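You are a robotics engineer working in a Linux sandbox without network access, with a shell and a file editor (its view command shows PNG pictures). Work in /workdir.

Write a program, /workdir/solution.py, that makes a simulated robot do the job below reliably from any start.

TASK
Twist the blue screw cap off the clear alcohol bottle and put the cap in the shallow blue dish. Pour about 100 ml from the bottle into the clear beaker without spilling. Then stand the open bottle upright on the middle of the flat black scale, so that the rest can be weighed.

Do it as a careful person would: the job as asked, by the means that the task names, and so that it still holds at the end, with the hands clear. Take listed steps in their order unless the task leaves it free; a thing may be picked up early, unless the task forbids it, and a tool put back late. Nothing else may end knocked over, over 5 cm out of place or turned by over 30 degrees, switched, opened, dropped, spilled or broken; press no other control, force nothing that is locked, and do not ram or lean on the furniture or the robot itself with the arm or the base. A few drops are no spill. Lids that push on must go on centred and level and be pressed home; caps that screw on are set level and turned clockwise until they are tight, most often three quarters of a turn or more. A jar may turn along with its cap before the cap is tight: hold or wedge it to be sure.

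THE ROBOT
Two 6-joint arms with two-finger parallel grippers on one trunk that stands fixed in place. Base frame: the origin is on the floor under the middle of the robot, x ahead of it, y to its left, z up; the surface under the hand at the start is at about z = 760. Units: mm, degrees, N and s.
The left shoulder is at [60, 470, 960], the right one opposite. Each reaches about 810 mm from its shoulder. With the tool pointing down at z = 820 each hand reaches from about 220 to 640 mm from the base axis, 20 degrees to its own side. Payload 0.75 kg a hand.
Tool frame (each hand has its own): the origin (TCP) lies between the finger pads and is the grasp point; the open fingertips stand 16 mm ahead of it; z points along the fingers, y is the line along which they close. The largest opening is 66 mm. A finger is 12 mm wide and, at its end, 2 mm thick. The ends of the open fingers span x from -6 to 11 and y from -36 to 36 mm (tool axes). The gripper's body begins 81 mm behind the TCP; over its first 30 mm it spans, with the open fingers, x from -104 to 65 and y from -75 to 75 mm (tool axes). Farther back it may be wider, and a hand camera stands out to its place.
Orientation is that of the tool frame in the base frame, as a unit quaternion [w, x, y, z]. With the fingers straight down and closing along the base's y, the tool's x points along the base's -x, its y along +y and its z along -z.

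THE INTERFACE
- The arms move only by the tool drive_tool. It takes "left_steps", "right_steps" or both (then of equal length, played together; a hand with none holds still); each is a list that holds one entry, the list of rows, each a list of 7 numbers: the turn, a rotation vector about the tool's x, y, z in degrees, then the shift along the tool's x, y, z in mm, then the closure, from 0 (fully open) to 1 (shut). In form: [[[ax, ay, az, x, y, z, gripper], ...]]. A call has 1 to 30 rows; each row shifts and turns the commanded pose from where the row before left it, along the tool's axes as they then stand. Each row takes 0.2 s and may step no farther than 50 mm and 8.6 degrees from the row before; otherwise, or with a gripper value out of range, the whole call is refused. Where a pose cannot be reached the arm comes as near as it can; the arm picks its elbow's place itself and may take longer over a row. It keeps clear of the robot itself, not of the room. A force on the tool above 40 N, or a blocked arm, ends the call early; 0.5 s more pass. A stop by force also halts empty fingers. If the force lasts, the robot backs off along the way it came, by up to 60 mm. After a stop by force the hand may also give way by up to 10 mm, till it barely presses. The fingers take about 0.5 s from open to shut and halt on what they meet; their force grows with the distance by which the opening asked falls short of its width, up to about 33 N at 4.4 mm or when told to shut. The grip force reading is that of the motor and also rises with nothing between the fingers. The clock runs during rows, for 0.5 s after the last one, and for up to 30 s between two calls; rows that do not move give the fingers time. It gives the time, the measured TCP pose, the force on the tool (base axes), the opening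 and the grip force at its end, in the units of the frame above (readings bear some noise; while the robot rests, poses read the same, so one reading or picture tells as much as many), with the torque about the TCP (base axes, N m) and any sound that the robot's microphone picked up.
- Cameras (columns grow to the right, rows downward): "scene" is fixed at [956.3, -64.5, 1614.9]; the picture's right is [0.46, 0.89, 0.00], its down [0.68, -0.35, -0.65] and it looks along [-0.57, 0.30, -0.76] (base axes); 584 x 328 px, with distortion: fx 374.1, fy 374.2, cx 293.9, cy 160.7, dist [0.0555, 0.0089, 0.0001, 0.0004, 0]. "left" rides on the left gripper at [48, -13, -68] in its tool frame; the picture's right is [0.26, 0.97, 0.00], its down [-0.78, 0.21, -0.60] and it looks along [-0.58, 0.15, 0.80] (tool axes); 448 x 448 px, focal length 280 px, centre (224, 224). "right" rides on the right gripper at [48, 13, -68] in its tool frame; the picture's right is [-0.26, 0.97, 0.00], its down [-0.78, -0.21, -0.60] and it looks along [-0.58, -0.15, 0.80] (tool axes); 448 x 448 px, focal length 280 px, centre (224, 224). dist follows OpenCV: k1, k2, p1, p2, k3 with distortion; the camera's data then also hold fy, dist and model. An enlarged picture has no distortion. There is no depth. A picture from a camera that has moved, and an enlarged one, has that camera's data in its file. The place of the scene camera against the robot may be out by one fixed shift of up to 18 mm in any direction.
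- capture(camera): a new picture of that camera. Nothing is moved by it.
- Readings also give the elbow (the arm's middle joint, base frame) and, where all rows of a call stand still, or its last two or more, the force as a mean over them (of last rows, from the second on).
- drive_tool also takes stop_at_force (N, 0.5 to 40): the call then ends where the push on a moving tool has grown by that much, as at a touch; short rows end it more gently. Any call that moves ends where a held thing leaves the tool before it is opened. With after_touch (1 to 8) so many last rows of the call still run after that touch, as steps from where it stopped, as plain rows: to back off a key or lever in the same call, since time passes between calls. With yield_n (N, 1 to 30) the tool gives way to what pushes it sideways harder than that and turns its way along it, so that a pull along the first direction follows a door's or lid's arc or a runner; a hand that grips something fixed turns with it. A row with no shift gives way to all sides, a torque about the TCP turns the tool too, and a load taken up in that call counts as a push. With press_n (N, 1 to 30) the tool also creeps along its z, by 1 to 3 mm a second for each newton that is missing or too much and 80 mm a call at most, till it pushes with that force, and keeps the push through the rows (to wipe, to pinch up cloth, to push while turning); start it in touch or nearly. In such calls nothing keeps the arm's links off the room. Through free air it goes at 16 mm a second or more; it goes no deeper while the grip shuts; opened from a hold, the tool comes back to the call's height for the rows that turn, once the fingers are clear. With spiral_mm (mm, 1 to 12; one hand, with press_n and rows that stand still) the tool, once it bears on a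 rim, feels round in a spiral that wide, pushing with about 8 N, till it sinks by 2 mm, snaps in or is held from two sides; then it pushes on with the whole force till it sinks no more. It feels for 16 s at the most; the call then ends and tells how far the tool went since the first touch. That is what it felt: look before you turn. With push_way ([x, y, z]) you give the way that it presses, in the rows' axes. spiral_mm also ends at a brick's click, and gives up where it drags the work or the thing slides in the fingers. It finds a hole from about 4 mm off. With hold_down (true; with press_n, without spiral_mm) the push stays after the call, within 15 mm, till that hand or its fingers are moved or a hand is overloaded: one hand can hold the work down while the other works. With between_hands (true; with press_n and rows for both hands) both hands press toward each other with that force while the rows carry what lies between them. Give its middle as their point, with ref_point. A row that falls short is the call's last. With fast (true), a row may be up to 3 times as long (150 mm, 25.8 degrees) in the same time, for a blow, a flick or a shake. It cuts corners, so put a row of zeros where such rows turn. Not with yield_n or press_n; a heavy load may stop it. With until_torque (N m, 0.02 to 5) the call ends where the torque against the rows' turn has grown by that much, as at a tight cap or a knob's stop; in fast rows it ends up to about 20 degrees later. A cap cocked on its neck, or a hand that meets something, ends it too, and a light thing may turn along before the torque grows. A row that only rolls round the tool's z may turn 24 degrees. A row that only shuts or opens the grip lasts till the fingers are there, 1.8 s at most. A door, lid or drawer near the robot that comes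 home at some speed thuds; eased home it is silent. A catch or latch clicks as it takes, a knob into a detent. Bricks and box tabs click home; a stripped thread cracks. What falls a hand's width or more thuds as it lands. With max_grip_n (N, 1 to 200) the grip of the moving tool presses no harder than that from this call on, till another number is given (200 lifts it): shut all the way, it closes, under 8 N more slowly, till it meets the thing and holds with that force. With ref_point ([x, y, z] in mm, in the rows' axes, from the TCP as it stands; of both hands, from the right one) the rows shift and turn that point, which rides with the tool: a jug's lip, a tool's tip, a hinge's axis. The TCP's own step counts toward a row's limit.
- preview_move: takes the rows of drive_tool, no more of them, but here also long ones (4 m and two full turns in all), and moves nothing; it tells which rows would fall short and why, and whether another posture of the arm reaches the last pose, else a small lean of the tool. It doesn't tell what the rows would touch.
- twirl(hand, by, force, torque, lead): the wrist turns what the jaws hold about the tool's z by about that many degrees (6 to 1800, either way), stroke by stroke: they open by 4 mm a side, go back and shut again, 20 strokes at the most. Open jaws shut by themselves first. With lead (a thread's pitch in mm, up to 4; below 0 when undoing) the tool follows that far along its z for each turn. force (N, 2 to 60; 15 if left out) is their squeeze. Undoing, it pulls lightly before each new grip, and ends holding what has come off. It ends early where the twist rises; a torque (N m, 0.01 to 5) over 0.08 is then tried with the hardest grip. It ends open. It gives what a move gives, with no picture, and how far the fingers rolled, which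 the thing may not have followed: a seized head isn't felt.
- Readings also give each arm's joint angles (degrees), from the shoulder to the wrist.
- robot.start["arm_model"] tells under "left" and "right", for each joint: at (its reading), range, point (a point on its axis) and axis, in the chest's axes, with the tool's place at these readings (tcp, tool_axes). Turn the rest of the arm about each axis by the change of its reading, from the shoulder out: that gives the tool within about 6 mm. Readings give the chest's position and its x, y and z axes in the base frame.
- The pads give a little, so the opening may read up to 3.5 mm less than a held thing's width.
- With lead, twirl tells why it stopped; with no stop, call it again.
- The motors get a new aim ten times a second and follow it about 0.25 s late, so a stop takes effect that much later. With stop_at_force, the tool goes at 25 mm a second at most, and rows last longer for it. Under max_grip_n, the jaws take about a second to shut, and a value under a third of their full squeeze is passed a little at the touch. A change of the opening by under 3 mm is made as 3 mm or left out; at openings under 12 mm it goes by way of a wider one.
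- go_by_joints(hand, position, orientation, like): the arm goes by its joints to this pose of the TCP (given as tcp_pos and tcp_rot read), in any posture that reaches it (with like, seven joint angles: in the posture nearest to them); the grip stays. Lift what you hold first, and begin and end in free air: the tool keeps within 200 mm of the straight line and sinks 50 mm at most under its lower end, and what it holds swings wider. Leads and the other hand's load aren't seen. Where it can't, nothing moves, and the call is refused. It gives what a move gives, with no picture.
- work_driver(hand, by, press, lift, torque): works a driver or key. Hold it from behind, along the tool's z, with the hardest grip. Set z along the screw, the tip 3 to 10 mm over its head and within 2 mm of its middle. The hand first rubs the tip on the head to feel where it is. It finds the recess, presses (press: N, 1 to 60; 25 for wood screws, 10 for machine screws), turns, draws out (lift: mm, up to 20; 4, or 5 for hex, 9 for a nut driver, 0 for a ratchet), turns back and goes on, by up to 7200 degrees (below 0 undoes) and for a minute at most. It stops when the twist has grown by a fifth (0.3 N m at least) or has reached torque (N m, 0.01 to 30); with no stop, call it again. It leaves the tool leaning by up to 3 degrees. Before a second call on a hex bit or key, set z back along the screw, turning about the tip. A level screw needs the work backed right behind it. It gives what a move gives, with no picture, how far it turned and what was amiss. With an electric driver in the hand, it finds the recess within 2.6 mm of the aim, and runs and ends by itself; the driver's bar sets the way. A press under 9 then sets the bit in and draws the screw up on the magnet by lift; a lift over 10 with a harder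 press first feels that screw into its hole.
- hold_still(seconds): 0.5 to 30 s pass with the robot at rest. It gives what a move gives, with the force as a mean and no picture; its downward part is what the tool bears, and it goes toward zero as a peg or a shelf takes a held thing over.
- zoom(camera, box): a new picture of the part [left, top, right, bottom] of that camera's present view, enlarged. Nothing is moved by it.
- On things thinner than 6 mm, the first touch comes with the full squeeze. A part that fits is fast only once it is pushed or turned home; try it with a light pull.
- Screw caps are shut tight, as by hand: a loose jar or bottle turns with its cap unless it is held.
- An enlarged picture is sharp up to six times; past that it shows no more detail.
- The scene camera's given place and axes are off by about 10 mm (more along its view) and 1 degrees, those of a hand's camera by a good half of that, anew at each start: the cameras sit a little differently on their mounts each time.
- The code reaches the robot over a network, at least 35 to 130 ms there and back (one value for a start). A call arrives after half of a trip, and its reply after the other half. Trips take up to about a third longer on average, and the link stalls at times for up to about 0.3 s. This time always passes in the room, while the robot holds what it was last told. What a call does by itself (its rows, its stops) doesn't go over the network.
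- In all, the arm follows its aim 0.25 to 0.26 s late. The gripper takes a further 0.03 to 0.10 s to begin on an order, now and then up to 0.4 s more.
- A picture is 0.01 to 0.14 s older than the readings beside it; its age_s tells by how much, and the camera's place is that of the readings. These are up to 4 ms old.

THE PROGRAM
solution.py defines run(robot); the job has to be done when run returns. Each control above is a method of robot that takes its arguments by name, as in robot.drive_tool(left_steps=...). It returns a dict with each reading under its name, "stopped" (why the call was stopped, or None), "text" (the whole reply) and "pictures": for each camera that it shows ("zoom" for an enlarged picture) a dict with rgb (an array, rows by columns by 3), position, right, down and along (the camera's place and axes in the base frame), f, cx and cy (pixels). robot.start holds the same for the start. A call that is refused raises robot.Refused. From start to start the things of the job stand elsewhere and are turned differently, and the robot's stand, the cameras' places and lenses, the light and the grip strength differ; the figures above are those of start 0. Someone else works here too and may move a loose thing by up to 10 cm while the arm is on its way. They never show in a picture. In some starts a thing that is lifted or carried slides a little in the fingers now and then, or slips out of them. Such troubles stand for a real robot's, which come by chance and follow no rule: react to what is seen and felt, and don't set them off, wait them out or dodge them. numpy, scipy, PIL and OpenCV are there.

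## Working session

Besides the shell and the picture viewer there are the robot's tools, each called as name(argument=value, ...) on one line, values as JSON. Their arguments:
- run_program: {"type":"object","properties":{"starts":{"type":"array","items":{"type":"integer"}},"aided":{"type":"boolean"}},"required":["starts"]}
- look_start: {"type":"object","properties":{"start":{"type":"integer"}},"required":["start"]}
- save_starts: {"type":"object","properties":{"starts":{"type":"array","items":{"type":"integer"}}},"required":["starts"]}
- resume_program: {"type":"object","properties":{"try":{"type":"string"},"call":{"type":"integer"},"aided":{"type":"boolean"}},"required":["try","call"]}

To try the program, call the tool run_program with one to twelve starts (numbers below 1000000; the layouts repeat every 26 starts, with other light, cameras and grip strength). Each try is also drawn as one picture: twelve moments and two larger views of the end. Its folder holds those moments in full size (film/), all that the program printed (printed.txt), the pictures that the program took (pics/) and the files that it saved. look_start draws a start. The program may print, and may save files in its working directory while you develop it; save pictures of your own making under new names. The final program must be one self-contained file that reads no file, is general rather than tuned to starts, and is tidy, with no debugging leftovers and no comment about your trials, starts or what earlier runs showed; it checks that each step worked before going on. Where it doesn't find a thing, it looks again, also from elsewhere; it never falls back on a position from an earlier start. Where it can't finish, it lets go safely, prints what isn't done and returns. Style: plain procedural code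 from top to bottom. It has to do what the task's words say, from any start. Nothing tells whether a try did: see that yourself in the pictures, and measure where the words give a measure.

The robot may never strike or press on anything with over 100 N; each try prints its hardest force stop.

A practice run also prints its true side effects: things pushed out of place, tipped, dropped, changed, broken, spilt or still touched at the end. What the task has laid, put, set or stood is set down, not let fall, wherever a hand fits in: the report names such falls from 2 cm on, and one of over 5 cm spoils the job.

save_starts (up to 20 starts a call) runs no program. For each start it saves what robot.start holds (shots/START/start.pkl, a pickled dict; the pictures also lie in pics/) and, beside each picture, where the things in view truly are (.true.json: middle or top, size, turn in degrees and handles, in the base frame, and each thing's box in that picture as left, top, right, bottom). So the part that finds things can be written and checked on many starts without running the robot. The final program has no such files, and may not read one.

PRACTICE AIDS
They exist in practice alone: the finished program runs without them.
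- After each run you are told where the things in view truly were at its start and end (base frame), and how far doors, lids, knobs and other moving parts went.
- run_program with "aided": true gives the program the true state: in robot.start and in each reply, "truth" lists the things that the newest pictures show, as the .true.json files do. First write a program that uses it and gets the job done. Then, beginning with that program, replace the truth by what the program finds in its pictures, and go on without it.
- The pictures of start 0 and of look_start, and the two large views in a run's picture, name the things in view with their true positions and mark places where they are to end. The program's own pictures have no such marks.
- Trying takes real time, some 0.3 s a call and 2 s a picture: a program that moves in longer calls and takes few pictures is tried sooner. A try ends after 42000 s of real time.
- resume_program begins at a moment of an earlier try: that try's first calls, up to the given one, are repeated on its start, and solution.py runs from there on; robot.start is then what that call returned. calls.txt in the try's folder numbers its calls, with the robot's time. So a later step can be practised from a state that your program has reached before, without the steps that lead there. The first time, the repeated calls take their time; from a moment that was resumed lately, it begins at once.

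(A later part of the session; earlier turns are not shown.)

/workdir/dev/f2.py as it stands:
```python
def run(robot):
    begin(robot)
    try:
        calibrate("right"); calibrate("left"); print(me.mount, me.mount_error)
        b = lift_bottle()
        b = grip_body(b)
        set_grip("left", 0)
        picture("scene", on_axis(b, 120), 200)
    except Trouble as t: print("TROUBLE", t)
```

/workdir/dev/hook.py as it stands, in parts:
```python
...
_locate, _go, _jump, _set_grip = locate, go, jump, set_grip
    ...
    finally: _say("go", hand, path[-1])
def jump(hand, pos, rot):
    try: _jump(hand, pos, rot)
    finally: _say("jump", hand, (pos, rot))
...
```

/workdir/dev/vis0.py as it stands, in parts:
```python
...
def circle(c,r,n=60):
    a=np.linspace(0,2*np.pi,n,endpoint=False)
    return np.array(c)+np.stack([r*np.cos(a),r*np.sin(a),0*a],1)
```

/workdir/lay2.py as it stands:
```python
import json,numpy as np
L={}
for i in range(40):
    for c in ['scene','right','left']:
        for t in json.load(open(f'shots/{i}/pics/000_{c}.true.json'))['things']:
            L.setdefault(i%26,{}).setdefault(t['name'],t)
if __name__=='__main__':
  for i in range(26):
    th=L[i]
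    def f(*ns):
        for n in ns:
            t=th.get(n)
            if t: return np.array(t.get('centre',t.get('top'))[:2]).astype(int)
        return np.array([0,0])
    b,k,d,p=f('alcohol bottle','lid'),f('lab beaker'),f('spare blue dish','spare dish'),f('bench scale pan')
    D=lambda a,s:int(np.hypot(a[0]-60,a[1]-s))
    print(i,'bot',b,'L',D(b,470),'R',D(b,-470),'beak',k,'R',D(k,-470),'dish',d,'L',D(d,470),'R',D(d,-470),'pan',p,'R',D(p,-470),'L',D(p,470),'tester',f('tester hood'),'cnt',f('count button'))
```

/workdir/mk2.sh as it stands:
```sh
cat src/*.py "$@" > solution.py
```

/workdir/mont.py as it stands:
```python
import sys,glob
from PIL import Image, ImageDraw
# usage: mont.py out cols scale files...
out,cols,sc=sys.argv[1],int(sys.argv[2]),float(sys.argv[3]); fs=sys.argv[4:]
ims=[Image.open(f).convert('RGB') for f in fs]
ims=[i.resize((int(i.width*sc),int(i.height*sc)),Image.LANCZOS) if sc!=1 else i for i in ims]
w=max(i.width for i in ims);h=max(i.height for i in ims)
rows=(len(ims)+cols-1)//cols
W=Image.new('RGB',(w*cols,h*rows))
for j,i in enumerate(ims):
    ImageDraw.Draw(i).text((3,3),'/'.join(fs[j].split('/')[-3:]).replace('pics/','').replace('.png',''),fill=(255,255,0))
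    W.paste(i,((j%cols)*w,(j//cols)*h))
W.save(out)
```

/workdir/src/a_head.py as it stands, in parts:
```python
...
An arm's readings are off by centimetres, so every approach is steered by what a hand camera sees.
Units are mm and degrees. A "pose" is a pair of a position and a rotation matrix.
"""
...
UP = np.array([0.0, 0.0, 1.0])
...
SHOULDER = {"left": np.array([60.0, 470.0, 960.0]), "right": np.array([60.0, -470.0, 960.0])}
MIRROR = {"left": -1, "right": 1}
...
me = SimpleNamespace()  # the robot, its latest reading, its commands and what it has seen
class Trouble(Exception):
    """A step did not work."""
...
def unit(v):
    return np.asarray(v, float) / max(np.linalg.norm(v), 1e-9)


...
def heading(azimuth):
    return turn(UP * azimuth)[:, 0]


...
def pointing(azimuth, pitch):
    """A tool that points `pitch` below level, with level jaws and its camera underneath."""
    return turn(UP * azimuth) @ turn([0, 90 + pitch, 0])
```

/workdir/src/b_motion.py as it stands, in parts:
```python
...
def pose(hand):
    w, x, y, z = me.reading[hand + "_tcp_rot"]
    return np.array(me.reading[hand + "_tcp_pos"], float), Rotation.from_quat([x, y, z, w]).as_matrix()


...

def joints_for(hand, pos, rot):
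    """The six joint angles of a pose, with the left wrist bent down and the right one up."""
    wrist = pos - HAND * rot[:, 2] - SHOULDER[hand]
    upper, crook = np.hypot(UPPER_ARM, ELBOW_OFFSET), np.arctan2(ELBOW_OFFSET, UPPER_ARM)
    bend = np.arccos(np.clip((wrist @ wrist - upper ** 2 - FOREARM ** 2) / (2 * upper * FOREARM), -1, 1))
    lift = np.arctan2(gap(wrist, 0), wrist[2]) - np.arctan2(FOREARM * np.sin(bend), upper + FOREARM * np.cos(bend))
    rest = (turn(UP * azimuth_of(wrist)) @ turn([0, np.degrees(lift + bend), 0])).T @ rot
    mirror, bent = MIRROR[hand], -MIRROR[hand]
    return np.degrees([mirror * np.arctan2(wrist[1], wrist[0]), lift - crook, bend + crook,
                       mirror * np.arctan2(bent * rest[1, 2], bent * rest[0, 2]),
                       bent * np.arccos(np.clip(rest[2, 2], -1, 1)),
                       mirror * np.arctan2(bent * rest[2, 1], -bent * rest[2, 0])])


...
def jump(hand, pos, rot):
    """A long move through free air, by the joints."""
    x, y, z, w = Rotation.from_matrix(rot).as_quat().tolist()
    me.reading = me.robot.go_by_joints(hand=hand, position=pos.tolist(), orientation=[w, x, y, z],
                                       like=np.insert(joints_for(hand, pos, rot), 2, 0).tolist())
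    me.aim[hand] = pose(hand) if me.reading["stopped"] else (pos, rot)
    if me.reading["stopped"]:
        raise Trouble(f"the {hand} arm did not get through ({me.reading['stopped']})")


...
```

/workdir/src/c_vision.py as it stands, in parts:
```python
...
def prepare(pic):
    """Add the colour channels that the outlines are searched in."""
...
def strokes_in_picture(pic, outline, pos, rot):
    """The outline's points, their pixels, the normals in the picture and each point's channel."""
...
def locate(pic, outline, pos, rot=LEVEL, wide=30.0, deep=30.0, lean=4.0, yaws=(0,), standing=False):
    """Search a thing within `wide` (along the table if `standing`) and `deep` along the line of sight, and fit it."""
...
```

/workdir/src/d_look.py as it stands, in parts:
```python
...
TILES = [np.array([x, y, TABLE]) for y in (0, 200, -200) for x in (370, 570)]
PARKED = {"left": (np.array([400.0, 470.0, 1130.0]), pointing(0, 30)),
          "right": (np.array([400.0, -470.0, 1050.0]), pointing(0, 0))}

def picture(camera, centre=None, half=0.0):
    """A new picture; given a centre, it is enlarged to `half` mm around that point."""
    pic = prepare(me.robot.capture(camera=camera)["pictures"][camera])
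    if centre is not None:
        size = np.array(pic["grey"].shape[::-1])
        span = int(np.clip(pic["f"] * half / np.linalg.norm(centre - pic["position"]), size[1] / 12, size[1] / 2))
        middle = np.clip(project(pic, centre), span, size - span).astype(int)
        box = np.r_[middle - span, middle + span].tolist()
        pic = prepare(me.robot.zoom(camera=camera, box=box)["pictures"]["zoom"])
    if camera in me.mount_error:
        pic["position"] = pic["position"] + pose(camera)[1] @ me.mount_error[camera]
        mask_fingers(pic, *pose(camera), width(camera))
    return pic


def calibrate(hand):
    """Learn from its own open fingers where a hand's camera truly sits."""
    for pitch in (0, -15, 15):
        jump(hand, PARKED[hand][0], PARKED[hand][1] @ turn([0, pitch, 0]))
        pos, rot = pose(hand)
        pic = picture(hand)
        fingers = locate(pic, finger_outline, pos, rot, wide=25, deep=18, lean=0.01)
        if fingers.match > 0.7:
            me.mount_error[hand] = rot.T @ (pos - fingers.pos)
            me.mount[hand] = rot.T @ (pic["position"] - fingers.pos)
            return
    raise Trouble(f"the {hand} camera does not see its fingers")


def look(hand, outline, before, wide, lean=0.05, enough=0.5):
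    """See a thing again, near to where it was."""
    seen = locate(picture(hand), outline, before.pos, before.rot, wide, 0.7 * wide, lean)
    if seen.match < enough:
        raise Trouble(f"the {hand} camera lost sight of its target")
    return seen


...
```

run_program(starts=[9,14], aided=true)

```text
start 9: the program crashed; ended at 9 s after 16 calls; force stops 0; side effects: none; picture: runs/022_start9/film.png
truly, at the start (base frame, mm): alcohol bottle middle [535.0, 191.0, 854.0], turned -16.0 degrees; spare dish top [604.0, 20.0, 764.0], turned -90.0 degrees; lab beaker middle [584.0, -118.0, 807.0], turned -90.0 degrees; bench scale pan top [427.0, -70.0, 778.0], turned -90.0 degrees; lid middle [535.0, 190.0, 944.0], turned -16.0 degrees; count button middle [253.0, 148.0, 810.0], slid to -0.0 (shut 0.0, open 6.0); zero button middle [253.0, 108.0, 808.0], slid to -0.0 (shut 0.0, open 4.0); test button middle [430.0, 285.0, 828.0], slid to -0.0 (shut 0.0, open 4.0); bench scale tare button middle [323.0, -125.0, 779.0], slid to -0.0 (shut 0.0, open 2.0); bench scale middle [409.0, -70.0, 769.0], turned -90.0 degrees; tester hood middle [536.0, 340.0, 862.0], turned to -0.0 degrees (shut 0.0, open 100.0); tester power switch middle [430.0, 400.0, 825.0], turned to 0.0 degrees (shut 0.0, open 24.0); lens cleaning brush middle [500.0, -225.0, 776.0], turned 2.0 degrees; alcohol pump middle [704.0, 80.0, 918.0], slid to -0.0 (shut 0.0, open 13.0); greased lens barrel middle [442.0, -420.0, 872.0], turned -136.0 degrees; spare blue dish middle [604.0, 20.0, 772.0], turned -90.0 degrees
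truly, at the end (base frame, mm): alcohol bottle middle [535.0, 191.0, 854.0], turned -16.0 degrees; spare dish top [604.0, 20.0, 764.0], turned -90.0 degrees; lab beaker middle [584.0, -118.0, 807.0], turned -90.0 degrees; bench scale pan top [427.0, -70.0, 778.0], turned -90.0 degrees; greased lens barrel middle [452.0, -464.0, 872.0], turned -128.0 degrees; top blister tray middle [412.0, -497.0, 862.0], turned -77.0 degrees; greased lens barrel middle [442.0, -420.0, 872.0], turned -136.0 degrees; greased lens barrel middle [462.0, -508.0, 872.0], turned -8.0 degrees; greased lens barrel middle [497.0, -454.0, 872.0], turned -67.0 degrees; stacked blister tray middle [412.0, -497.0, 842.0], turned -77.0 degrees; greased lens barrel middle [487.0, -410.0, 872.0], turned 154.0 degrees; greased lens barrel middle [472.0, -552.0, 872.0], turned -137.0 degrees; greased lens barrel middle [507.0, -498.0, 872.0], turned -133.0 degrees; greased lens barrel middle [517.0, -542.0, 872.0], turned 8.0 degrees; stacked blister tray middle [412.0, -497.0, 822.0], turned -77.0 degrees; stacked blister tray middle [412.0, -497.0, 802.0], turned -77.0 degrees
truly, parts that move: count button slides from 0 (shut) to 6 (open) mm: -0 at the start, -0 to -0 on the way, -0 at the end; zero button slides from 0 (shut) to 4 (open) mm: -0 at the start, -0 to -0 on the way, -0 at the end; test button slides from 0 (shut) to 4 (open) mm: -0 at the start, -0 to -0 on the way, -0 at the end; bench scale tare button slides from 0 (shut) to 2 (open) mm: -0 at the start, -0 to -0 on the way, -0 at the end; tester hood turns from 0 (shut) to 100 (open) degrees: -0 at the start, -0 to -0 on the way, -0 at the end; tester power switch turns from 0 (shut) to 24 (open) degrees: 0 at the start, 0 to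 0 on the way, 0 at the end; alcohol pump slides from 0 (shut) to 13 (open) mm: -0 at the start, -0 to -0 on the way, -0 at the end
#1 jump jump t=4 r [ 402 -469 1042] miss=[ 2  1 -8] 1.8 F=[12  1 -2] w=66.0 alco[535 191 854]/1 lid[535 190 944]/1
#2 see 1 calibrate finger m=0.82 pos=[ 400 -462 1043] d=[-2.1  6.7  0.7] lean=[57.3  0.2]
#3 jump jump t=6 l [ 402  468 1123] miss=[ 2 -2 -7] 1.7 F=[10  0  6] w=66.0 alco[535 191 854]/1 lid[535 190 944]/1
#4 see 2 calibrate finger m=1.00 pos=[ 397  472 1118] d=[-5.4  3.5 -5.2] lean=[48.8 -0.1]
{'right': array([ 47.1,   5.6, -65.3]), 'left': array([ 40.1, -14.9, -65.8])} {'right': array([ 0.7, -6.7,  2.1]), 'left': array([-7.3, -3.5,  1.8])}
#12 see 3 find bottle m=0.92 pos=[517 200 775] d=[-52.6  -0.5  14.9] lean=[0.8 0. ]
Traceback (most recent call last):
  File "solution.py", line 625, in run
    b = lift_bottle()
  File "solution.py", line 536, in lift_bottle
    bottle = find("bottle")
  File "solution.py", line 500, in find
    look_from_above(near + UP * height)
    ~~~~~~~~~~~~~~~^^^^^^^^^^^^^^^^^^^^
  File "solution.py", line 467, in look_from_above
    if reachable("left", pos, rot):
       ~~~~~~~~~^^^^^^^^^^^^^^^^^^
  File "solution.py", line 121, in reachable
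    return stretch < LONGEST - spare and np.all((joints > JOINT_RANGE[0] + 3) & (joints < JOINT_RANGE[1] - 3))
                                                 ^^^^^^^^^^^^^^^^^^^^^^^^^^^
ValueError: operands could not be broadcast together with shapes (6,) (7,)

start 14: the program crashed; ended at 9 s after 16 calls; force stops 0; side effects: none; picture: runs/022_start14/film.png
truly, at the start (base frame, mm): alcohol bottle middle [322.0, 240.0, 854.0], turned -8.0 degrees; spare dish top [520.0, 103.0, 764.0], turned -90.0 degrees; lab beaker middle [527.0, -71.0, 807.0], turned 5.0 degrees; bench scale pan top [343.0, 13.0, 778.0], turned -90.0 degrees; lid middle [322.0, 240.0, 943.0], turned -8.0 degrees; bench scale tare button middle [239.0, -42.0, 779.0], slid to -0.0 (shut 0.0, open 2.0); bench scale middle [325.0, 13.0, 769.0], turned -90.0 degrees; test button middle [430.0, 335.0, 828.0], slid to -0.0 (shut 0.0, open 4.0); tester hood middle [536.0, 390.0, 862.0], turned to -0.0 degrees (shut 0.0, open 100.0); count button middle [253.0, 198.0, 810.0], slid to -0.0 (shut 0.0, open 6.0); tester power switch middle [430.0, 450.0, 825.0], turned to 0.0 degrees (shut 0.0, open 24.0); spare blue dish middle [520.0, 103.0, 772.0], turned -90.0 degrees; lens cleaning brush middle [500.0, -175.0, 776.0], turned 2.0 degrees; grease pump middle [701.0, -30.0, 938.0], slid to -0.0 (shut 0.0, open 13.0); greased lens barrel middle [442.0, -370.0, 872.0], turned -136.0 degrees; alcohol pump middle [704.0, 130.0, 918.0], slid to -0.0 (shut 0.0, open 13.0)
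truly, at the end (base frame, mm): alcohol bottle middle [322.0, 240.0, 854.0], turned -8.0 degrees; spare dish top [520.0, 103.0, 764.0], turned -90.0 degrees; lab beaker middle [527.0, -71.0, 807.0], turned 5.0 degrees; bench scale pan top [343.0, 13.0, 778.0], turned -90.0 degrees; top blister tray middle [412.0, -447.0, 862.0], turned -77.0 degrees; greased lens barrel middle [442.0, -370.0, 872.0], turned -136.0 degrees; stacked blister tray middle [412.0, -447.0, 842.0], turned -77.0 degrees; stacked blister tray middle [412.0, -447.0, 822.0], turned -77.0 degrees; stacked blister tray middle [412.0, -447.0, 802.0], turned -77.0 degrees; stacked blister tray middle [412.0, -447.0, 782.0], turned -77.0 degrees; tester power switch middle [430.0, 450.0, 825.0], turned to 0.0 degrees (shut 0.0, open 24.0); tester hood middle [536.0, 390.0, 862.0], turned to -0.0 degrees (shut 0.0, open 100.0); lid middle [322.0, 240.0, 943.0], turned -8.0 degrees; test button middle [430.0, 335.0, 828.0], slid to -0.0 (shut 0.0, open 4.0); lens cleaning brush middle [500.0, -175.0, 776.0], turned 2.0 degrees; count button middle [253.0, 198.0, 810.0], slid to -0.0 (shut 0.0, open 6.0)
truly, parts that move: bench scale tare button slides from 0 (shut) to 2 (open) mm: -0 at the start, -0 to -0 on the way, -0 at the end; test button slides from 0 (shut) to 4 (open) mm: -0 at the start, -0 to -0 on the way, -0 at the end; tester hood turns from 0 (shut) to 100 (open) degrees: -0 at the start, -0 to -0 on the way, -0 at the end; count button slides from 0 (shut) to 6 (open) mm: -0 at the start, -0 to -0 on the way, -0 at the end; tester power switch turns from 0 (shut) to 24 (open) degrees: 0 at the start, 0 to 0 on the way, 0 at the end; grease pump slides from 0 (shut) to 13 (open) mm: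 -0 at the start, -0 to -0 on the way, -0 at the end; alcohol pump slides from 0 (shut) to 13 (open) mm: -0 at the start, -0 to -0 on the way, -0 at the end
#1 jump jump t=4 r [ 402 -468 1044] miss=[ 2  2 -6] 1.7 F=[14  2 -1] w=66.0 alco[322 240 854]/0 lid[322 240 943]/0
#2 see 1 calibrate finger m=0.93 pos=[ 402 -467 1041] d=[-0.2  0.2 -2.9] lean=[57.3  0.8]
#3 jump jump t=6 l [ 403  469 1121] miss=[ 3 -1 -9] 1.9 F=[11 -3  5] w=66.0 alco[322 240 854]/0 lid[322 240 943]/0
#4 see 2 calibrate finger m=1.00 pos=[ 408  471 1114] d=[ 5.2  2.  -7.5] lean=[48.7 -0.2]
{'right': array([ 44. ,  12.6, -67.3]), 'left': array([ 44. , -13.9, -76.1])} {'right': array([-2.9, -0.2,  0.1]), 'left': array([-3.6, -2. , -8.3])}
#10 see 3 find bottle m=0.95 pos=[341 214 788] d=[-29.3  14.2  27.6] lean=[ 0.6 -0.1]
Traceback (most recent call last):
  File "solution.py", line 625, in run
    b = lift_bottle()
  File "solution.py", line 536, in lift_bottle
    bottle = find("bottle")
  File "solution.py", line 500, in find
    look_from_above(near + UP * height)
    ~~~~~~~~~~~~~~~^^^^^^^^^^^^^^^^^^^^
  File "solution.py", line 467, in look_from_above
    if reachable("left", pos, rot):
       ~~~~~~~~~^^^^^^^^^^^^^^^^^^
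  File "solution.py", line 121, in reachable
    return stretch < LONGEST - spare and np.all((joints > JOINT_RANGE[0] + 3) & (joints < JOINT_RANGE[1] - 3))
                                                 ^^^^^^^^^^^^^^^^^^^^^^^^^^^
ValueError: operands could not be broadcast together with shapes (6,) (7,)
```

```bash
cd /workdir; sed -i 's/^JOINT_RANGE = .*/JOINT_RANGE = np.array([[-175, -104, 2, -175, -105, -175], [175, 70, 178, 175, 126, 175]], float)/' src/a_head.py
cat > dev/off.py <<'EOF'
import sys,glob,json,os,time; sys.path.insert(0,'/workdir')
import numpy as np,cv2
np.set_printoptions(precision=1,suppress=True,linewidth=170)
from lay2 import L
exec(''.join(open(f).read() for f in sorted(glob.glob('/workdir/src/*.py'))))
def load(f):
    d=json.load(open(f[:-4]+'.json')); d['rgb']=cv2.imread(f)[:,:,::-1].copy(); return d
def tool_of(pic,hand):
    side=MIRROR[hand]; along=unit([-0.5769,-0.1531*side,0.8024]); down=unit(np.cross(along,[-0.256*side,0.9667,0]))
    axes=np.column_stack([np.cross(down,along),down,along])
    rot=Rotation.from_matrix(np.column_stack([pic['right'],pic['down'],pic['along']])@axes.T).as_matrix()
    return pic['position']-rot@[47.5,12.6*side,-68.1],rot
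def true(start):
    th=L[start%26]; g=lambda *ns:[np.array([*th[n].get('centre',th[n].get('top'))[:2],760.]) for n in ns if n in th][0]
    return dict(bottle=g('alcohol bottle','lid'),byaw=th['lab beaker']['yaw']+180,beaker=g('lab beaker')+2*heading(th['lab beaker']['yaw']),dish=g('spare blue dish','spare dish'),scale=g('bench scale pan')-[18,0,0])
def overlay(pic,items,S=1,mask=True):
    im=pic['rgb'].copy()
    if mask: im[pic['free']<0.5]=im[pic['free']<0.5]//2+np.array([40,0,40],np.uint8)
    im=cv2.resize(im,None,fx=S,fy=S,interpolation=cv2.INTER_CUBIC)
    for o,f in items:
        for u,v in strokes_in_picture(pic,o,f.pos,f.rot)[1]: cv2.circle(im,(int((u+.5)*S),int((v+.5)*S)),0 if S<1.5 else 1,(0,255,0) if f.match>.6 else (255,0,0),-1)
    return im
def sheet(ims,cols,out='/tmp/m.png',scale=1):
    H=max(i.shape[0] for i in ims);W=max(i.shape[1] for i in ims)
    ims=[cv2.copyMakeBorder(i,0,H-i.shape[0],0,W-i.shape[1],0) for i in ims]
    ims=ims+[ims[0]*0]*(-len(ims)%cols)
    m=np.vstack([np.hstack(ims[i:i+cols]) for i in range(0,len(ims),cols)])
    cv2.imwrite(out,cv2.resize(m,None,fx=scale,fy=scale,interpolation=cv2.INTER_AREA)[:,:,::-1])
def label(im,t): cv2.putText(im,t,(4,16),0,0.5,(255,255,0),1); return im
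EOF
cat > /tmp/t3.py <<'EOF'
exec(open('/workdir/dev/off.py').read())
ims=[]
for st in (1,2,3,5,9,12,16,20,25,29):
    line=str(st)
    for h in ('right','left'):
        p=prepare(load(sorted(glob.glob(f'runs/021_start{st}/pics/*{h}.png'))[-1])); P,R=tool_of(p,h)
        f=locate(p,finger_outline,P,R,25,18,0.01); line+=f' {f.match:.2f} {R.T@(P-f.pos)}'
        if h=='right': ims.append(overlay(p,[(finger_outline,f)],1.5))
    print(line)
sheet(ims,5,scale=.5)
EOF
python3 /tmp/t3.py
```

```text
1 0.92 [-7.4 -0.9  5.1] 0.99 [-5.6 -2.1 -3.7]
2 0.84 [-1.1 -3.   9.4] 1.00 [ 4.9  0.7 -8.1]
3 0.93 [-6.1 -1.6 -5.6] 1.00 [-6.2  3.1  2. ]
5 0.86 [-8.6 -0.6  9.6] 1.00 [-0.8 -2.7  2.5]
9 0.83 [ -4.2 -10.8  11.4] 1.00 [-7.4 -2.1  2.2]
12 0.83 [-4.   3.3 23.2] 1.00 [-10.5   5.3   0.4]
16 0.88 [0.9 6.2 2.4] 1.00 [-1.  -3.5  2.2]
20 0.93 [ -2.5   1.2 -13.1] 1.00 [ 4.  -4.7  0.7]
25 0.93 [ 4.4  1.4 -5.7] 1.00 [-10.    1.7   8. ]
29 0.91 [-1.2 -3.2 -3.6] 1.00 [ 0.2 -5.  -3.5]
```

View /tmp/m.png

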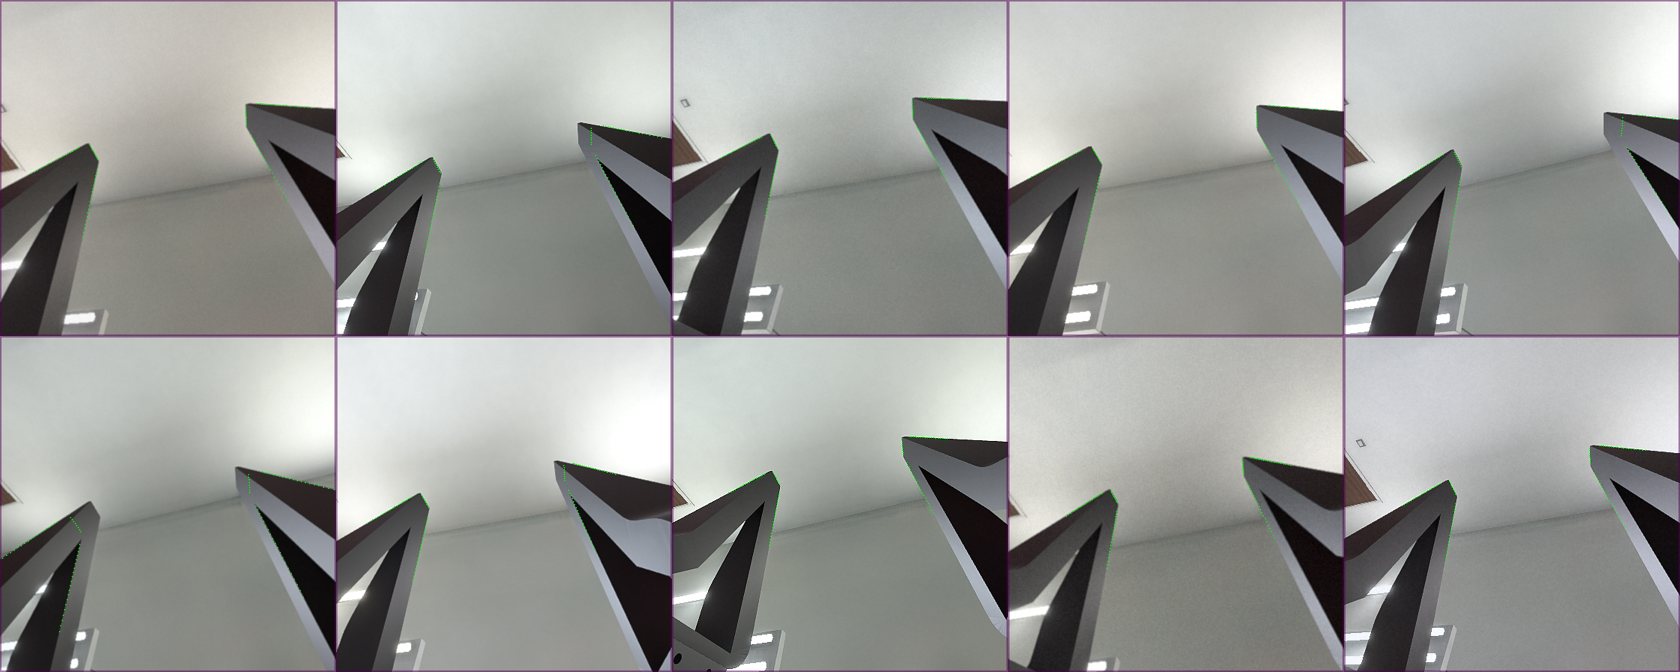

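```bash
cd /workdir; python3 - <<'EOF'
s=open('/workdir/src/b_motion.py').read()
s=s.replace('''def joints_for(hand, pos, rot):
    """The six joint angles of a pose, with the left wrist bent down and the right one up."""''','''def joints_for(hand, pos, rot, bent=None):
    """The six joint angles of a pose. At work the left wrist is bent down (1) and the right one up (-1)."""''')
s=s.replace("mirror, bent = MIRROR[hand], -MIRROR[hand]","mirror, bent = MIRROR[hand], bent or -MIRROR[hand]")
s=s.replace("def jump(hand, pos, rot):","def jump(hand, pos, rot, bent=None):").replace("np.insert(joints_for(hand, pos, rot), 2, 0)","np.insert(joints_for(hand, pos, rot, bent), 2, 0)")
open('/workdir/src/b_motion.py','w').write(s)
s=open('/workdir/src/d_look.py').read()
i=s.index("PARKED = "); j=s.index("def picture(")
s=s[:i]+"\n\n"+s[j:]
i=s.index("def calibrate("); j=s.index("def look(")
s=s[:i]+'''def park(hand, azimuth=0, pitch=28):
    jump(hand, SHOULDER[hand] + 340 * heading(azimuth) + UP * 170, pointing(azimuth, pitch), bent=1)


def calibrate(hand):
    """Learn from its own open fingers, seen against the room, where a hand's camera truly sits."""
    for azimuth, pitch in ((0, 28), (15, 20), (-15, 35), (30, 28)):
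        park(hand, azimuth * MIRROR[hand], pitch)
        pos, rot = pose(hand)
        pic = picture(hand)
        fingers = locate(pic, finger_outline, pos, rot, wide=25, deep=18, lean=0.01)
        if fingers.match > 0.95:
            me.mount_error[hand] = rot.T @ (pos - fingers.pos)
            me.mount[hand] = rot.T @ (pic["position"] - fingers.pos)
            return
    raise Trouble(f"the {hand} camera does not see its fingers")


'''+s[j:]
open('/workdir/src/d_look.py','w').write(s)
s=open('/workdir/dev/hook.py').read()
s=s.replace("def jump(hand, pos, rot):\n    try: _jump(hand, pos, rot)","def jump(hand, pos, rot, **k):\n    try: _jump(hand, pos, rot, **k)")
s+='''
import sys as _sys
_print = print
def print(*a, **k):
    with open("log.txt", "a") as f: _print(*a, **k, file=f)
'''
open('/workdir/dev/hook.py','w').write(s)
EOF
sh mk2.sh dev/hook.py dev/f2.py; python3 -c "import solution"
```

```text
(no output)
```

run_program(starts=[9], aided=true)

```text
start 9: the program ran to its end; ended at 39 s after 50 calls; force stops 0; side effects: bottle is still touched; picture: runs/023_start9/film.png
truly, at the start (base frame, mm): alcohol bottle middle [535.0, 191.0, 854.0], turned -16.0 degrees; spare dish top [604.0, 20.0, 764.0], turned -90.0 degrees; lab beaker middle [584.0, -118.0, 807.0], turned -90.0 degrees; bench scale pan top [427.0, -70.0, 778.0], turned -90.0 degrees; lid middle [535.0, 190.0, 944.0], turned -16.0 degrees; count button middle [253.0, 148.0, 810.0], slid to -0.0 (shut 0.0, open 6.0); zero button middle [253.0, 108.0, 808.0], slid to -0.0 (shut 0.0, open 4.0); test button middle [430.0, 285.0, 828.0], slid to -0.0 (shut 0.0, open 4.0); bench scale tare button middle [323.0, -125.0, 779.0], slid to -0.0 (shut 0.0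, open 2.0); bench scale middle [409.0, -70.0, 769.0], turned -90.0 degrees; tester hood middle [536.0, 340.0, 862.0], turned to -0.0 degrees (shut 0.0, open 100.0); tester power switch middle [430.0, 400.0, 825.0], turned to 0.0 degrees (shut 0.0, open 24.0); lens cleaning brush middle [500.0, -225.0, 776.0], turned 2.0 degrees; alcohol pump middle [704.0, 80.0, 918.0], slid to -0.0 (shut 0.0, open 13.0); greased lens barrel middle [442.0, -420.0, 872.0], turned -136.0 degrees; spare blue dish middle [604.0, 20.0, 772.0], turned -90.0 degrees
truly, at the end (base frame, mm): alcohol bottle middle [405.0, 128.0, 906.0], turned -30.0 degrees; spare dish top [604.0, 20.0, 764.0], turned -90.0 degrees; lab beaker middle [584.0, -118.0, 807.0], turned -90.0 degrees; bench scale pan top [427.0, -70.0, 778.0], turned -90.0 degrees; lid middle [402.0, 128.0, 995.0], turned -30.0 degrees; test button middle [430.0, 285.0, 828.0], slid to -0.0 (shut 0.0, open 4.0); count button middle [253.0, 148.0, 810.0], slid to -0.0 (shut 0.0, open 6.0); zero button middle [253.0, 108.0, 808.0], slid to -0.0 (shut 0.0, open 4.0); tester hood middle [536.0, 340.0, 862.0], turned to -0.0 degrees (shut 0.0, open 100.0); bench scale middle [409.0, -70.0, 769.0], turned -90.0 degrees; spare blue dish middle [604.0, 20.0, 772.0], turned -90.0 degrees; alcohol pump middle [704.0, 80.0, 918.0], slid to -0.0 (shut 0.0, open 13.0); alcohol dispenser middle [730.0, 80.0, 823.0], turned -90.0 degrees; grease pump middle [701.0, -80.0, 938.0], slid to -0.0 (shut 0.0, open 13.0); lens cleaning brush middle [500.0, -225.0, 776.0], turned 2.0 degrees; grease dispenser middle [730.0, -80.0, 833.0], turned -90.0 degrees
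truly, parts that move: count button slides from 0 (shut) to 6 (open) mm: -0 at the start, -0 to -0 on the way, -0 at the end; zero button slides from 0 (shut) to 4 (open) mm: -0 at the start, -0 to -0 on the way, -0 at the end; test button slides from 0 (shut) to 4 (open) mm: -0 at the start, -0 to -0 on the way, -0 at the end; bench scale tare button slides from 0 (shut) to 2 (open) mm: -0 at the start, -0 to -0 on the way, -0 at the end; tester hood turns from 0 (shut) to 100 (open) degrees: -0 at the start, -0 to -0 on the way, -0 at the end; tester power switch turns from 0 (shut) to 24 (open) degrees: 0 at the start, 0 to 0 on the way, 0 at the end; alcohol pump slides from 0 (shut) to 13 (open) mm: -0 at the start, -0 to -0 on the way, -0 at the end; grease pump slides from 0 (shut) to 13 (open) mm: -0 at the start, -0 to -0 on the way, -0 at the end
```

```bash
cd /workdir; cat runs/023_start9/log.txt | cut -c1-170; python3 mont.py /tmp/m.png 5 0.8 runs/023_start9/fit_*.jpg $(ls runs/023_start9/pics/*.png | tail -1)
```

```text
#1 jump jump t=2 r [ 403 -469 1122] miss=[ 3  1 -8] 1.9 F=[10  1  6] w=66.0 alco[535 191 854]/1 lid[535 190 944]/1
#2 see 1 calibrate finger m=1.00 pos=[ 401 -462 1123] d=[-2.1  6.9  0.3] lean=[49.7  0.2]
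#3 jump jump t=5 l [ 402  469 1123] miss=[ 2 -1 -7] 1.5 F=[10 -2  6] w=66.0 alco[535 191 854]/1 lid[535 190 944]/1
#4 see 2 calibrate finger m=1.00 pos=[ 397  472 1118] d=[-5.   3.3 -5.3] lean=[49.9 -0.1]
{'right': array([ 46.6,   5.5, -65.6]), 'left': array([ 40.2, -14.9, -65.7])} {'right': array([-0.8, -6.9,  2. ]), 'left': array([-7. , -3.3,  1.7])}
#12 see 3 find bottle m=0.93 pos=[517 200 775] d=[-52.6  -0.3  15.2] lean=[0.8 0.1]
#17 jump jump t=9 l [ 434  244 1052] miss=[-1  3 -6] 0.8 F=[-12   7  -6] w=66.0 alco[535 191 854]/1 lid[535 190 944]/1
#19 see 4 find bottle m=0.92 pos=[530 184 765] d=[16.1 -2.8  5.4] lean=[1.  1.3]
#20 go go t=12 l [527 195 994] miss=[ 0  0 -4] 0.5 F=[-18  10  -6] w=66.0 alco[535 191 854]/1 lid[535 190 944]/1
#21 see 5 grip_cap cap m=1.00 pos=[532 184 764] d=[ 1.7 -0.7 -1.5] lean=[1.  1.3]
#22 go go t=13 l [533 189 966] miss=[ 1 -1 -2] 0.2 F=[ 4 -1  6] w=66.0 alco[535 191 854]/1 lid[535 190 944]/1
#23 see 6 grip_cap cap m=1.00 pos=[532 184 763] d=[ 0.2  0.7 -0.7] lean=[1.  1.3]
#24 go go t=14 l [535 188 947] miss=[ 0 -1  1] 0.3 F=[ 3 -2  6] w=66.0 alco[535 191 854]/1 lid[535 190 944]/1
#25 go go t=15 l [535 189 941] miss=[ 0  1 -5] 0.1 F=[ 6 -4  5] w=66.0 alco[535 191 854]/1 lid[535 190 944]/1
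#26 go go t=16 l [536 188 946] miss=[0 0 0] 0.1 F=[-16   9  -5] w=66.0 alco[535 191 854]/1 lid[535 190 944]/1
#27 see 7 grip_cap cap m=0.99 pos=[533 185 763] d=[ 0.6  0.4 -0.2] lean=[1.  1.3]
#28 go go t=17 l [537 189 948] miss=[0 0 2] 0.1 F=[-17  10  -4] w=66.0 alco[535 191 854]/1 lid[535 190 944]/1
#29 go go t=17 l [536 190 948] miss=[0 1 2] 0.2 F=[ 9 -6  1] w=66.0 alco[535 191 854]/1 lid[535 190 944]/1
#30 go go t=18 l [536 188 945] miss=[-1 -1 -1] 0.0 F=[ 18 -10   2] w=66.0 alco[535 191 854]/1 lid[535 190 944]/1
#31 grip1 set_grip t=19 l [536 188 945] miss=[0 0 0] 0.0 F=[16 -9  1] w=32.2 alco[534 190 854]/1 lid[534 189 944]/1
#32 go go t=21 l [535 188 986] miss=[-1  0 -3] 0.5 F=[ -6   3 -11] w=32.2 alco[533 189 896]/1 lid[533 188 986]/1
#33 go go t=23 l [400 132 984] miss=[ 1  2 -6] 1.0 F=[ 16 -15  -2] w=32.2 alco[399 136 893]/1 lid[399 134 982]/1
#34 go go t=24 l [400 129 992] miss=[ 1 -2  2] 0.5 F=[  4  -4 -10] w=32.2 alco[401 131 901]/1 lid[399 130 990]/1
#35 jump jump t=27 r [307 -37 972] miss=[ 1  0 -2] 0.6 F=[2 0 7] w=66.0 alco[401 130 902]/1 lid[399 129 992]/1
#36 go go t=28 r [340  25 955] miss=[-1  0 -2] 0.4 F=[ -7 -10   4] w=66.0 alco[401 129 903]/1 lid[399 129 992]/1
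#37 see 8 grip_body bottle m=0.56 pos=[412 121 797] d=[ 11.6  -7.4 -11.5] lean=[-2.3  3.2]
#38 go go t=29 r [375  73 953] miss=[ 1 -1  0] 0.3 F=[ -8 -12   3] w=66.0 alco[402 129 903]/1 lid[400 129 993]/1
#39 see 9 grip_body bottle m=0.71 pos=[413 123 800] d=[1.1 1.5 3. ] lean=[-2.5  2.8]
#40 go go t=31 r [399 117 952] miss=[ 1  0 -1] 0.6 F=[ -8 -14   4] w=66.0 alco[402 129 904]/1 lid[400 129 993]/1
#41 see 10 grip_body bottle m=0.68 pos=[414 123 802] d=[ 1.  -0.2  2.3] lean=[-2.5  2.9]
#42 go go t=32 r [412 139 951] miss=[0 0 0] 0.2 F=[-10 -16   4] w=66.0 alco[402 129 904]/1 lid[400 129 994]/1
#43 see 11 grip_body bottle m=0.57 pos=[415 122 804] d=[ 0.8 -0.1  1.9] lean=[-2.6  3. ]
#44 go go t=33 r [413 139 949] miss=[0 0 1] 0.2 F=[ -8 -11   5] w=66.0 alco[402 129 905]/1 lid[400 128 994]/1
#45 go go t=35 r [413 136 908] miss=[-1  0 -3] 0.2 F=[-1  0  5] w=66.0 alco[402 129 905]/1 lid[400 128 995]/2
#46 go go t=36 r [414 136 908] miss=[-1  0 -4] 0.7 F=[-2 -3 -8] w=66.0 alco[403 129 906]/2 lid[400 129 995]/2
#47 grip1 set_grip t=38 r [414 137 908] miss=[0 0 0] 0.0 F=[ 2  1 -1] w=61.0 alco[404 128 906]/2 lid[400 129 996]/2
#48 grip0 set_grip t=39 l [ 401  128 1001] miss=[0 0 0] 0.0 F=[ 3 -2 -7] w=66.0 alco[405 128 906]/2 lid[402 128 995]/2
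```

View /tmp/m.png

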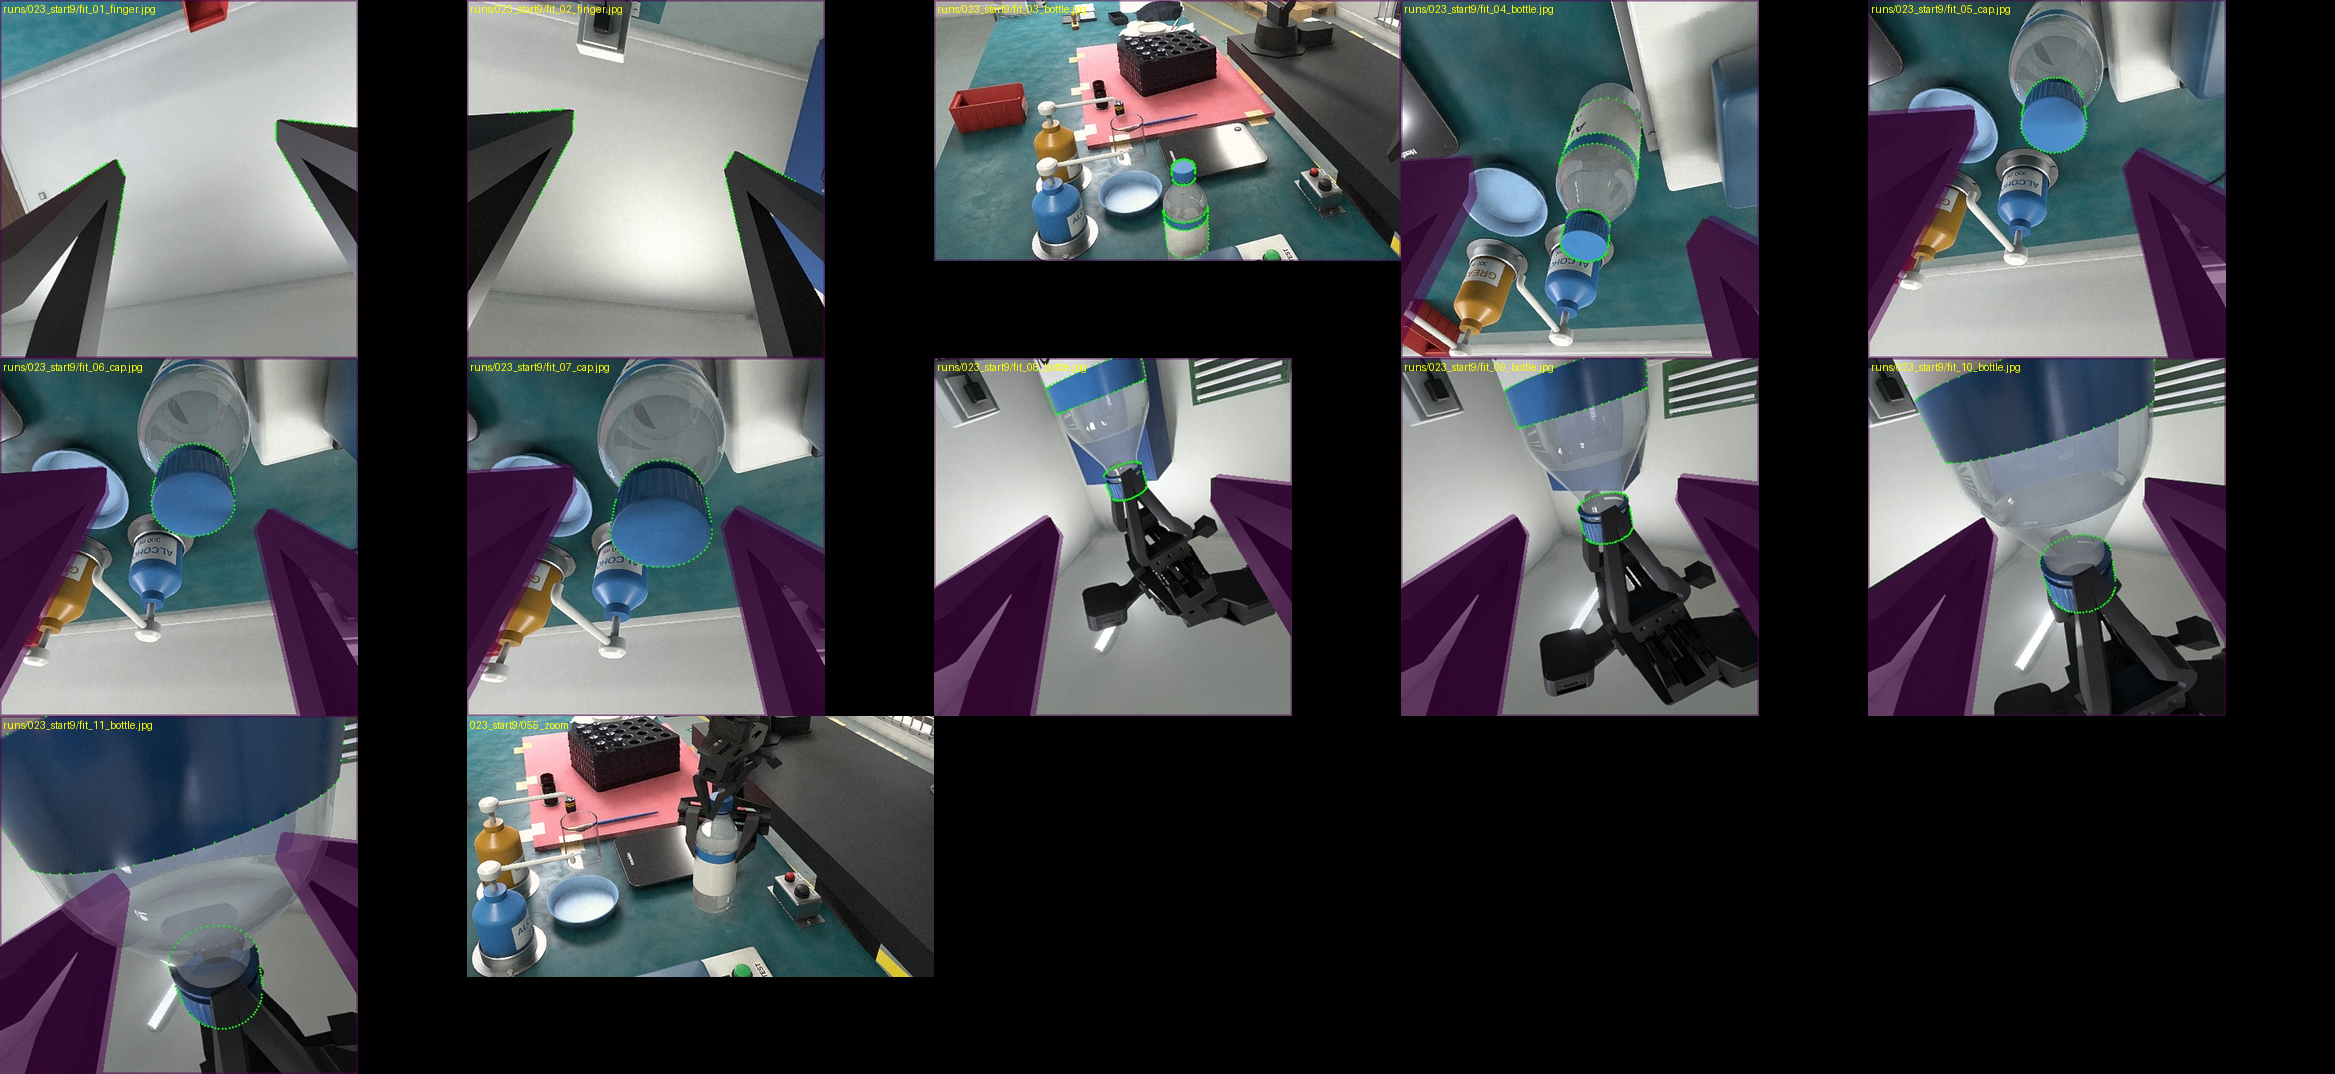

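```bash
cd /workdir; ls runs/018_start10/pics/*zoom.png | tail -22 | tr '\n' ' ' | sed 's#runs/018_start10/pics/##g'; python3 mont.py /tmp/m.png 4 0.9 $(ls runs/018_start10/pics/*zoom.png | tail -19 | sed -n '1p;10p;12p;14p;16p;17p;18p;19p')
```

```text
073_zoom.png 075_zoom.png 077_zoom.png 080_zoom.png 082_zoom.png 084_zoom.png 086_zoom.png 089_zoom.png 091_zoom.png 094_zoom.png 096_zoom.png 099_zoom.png 101_zoom.png 104_zoom.png 106_zoom.png 109_zoom.png 111_zoom.png 113_zoom.png 116_zoom.png 
```

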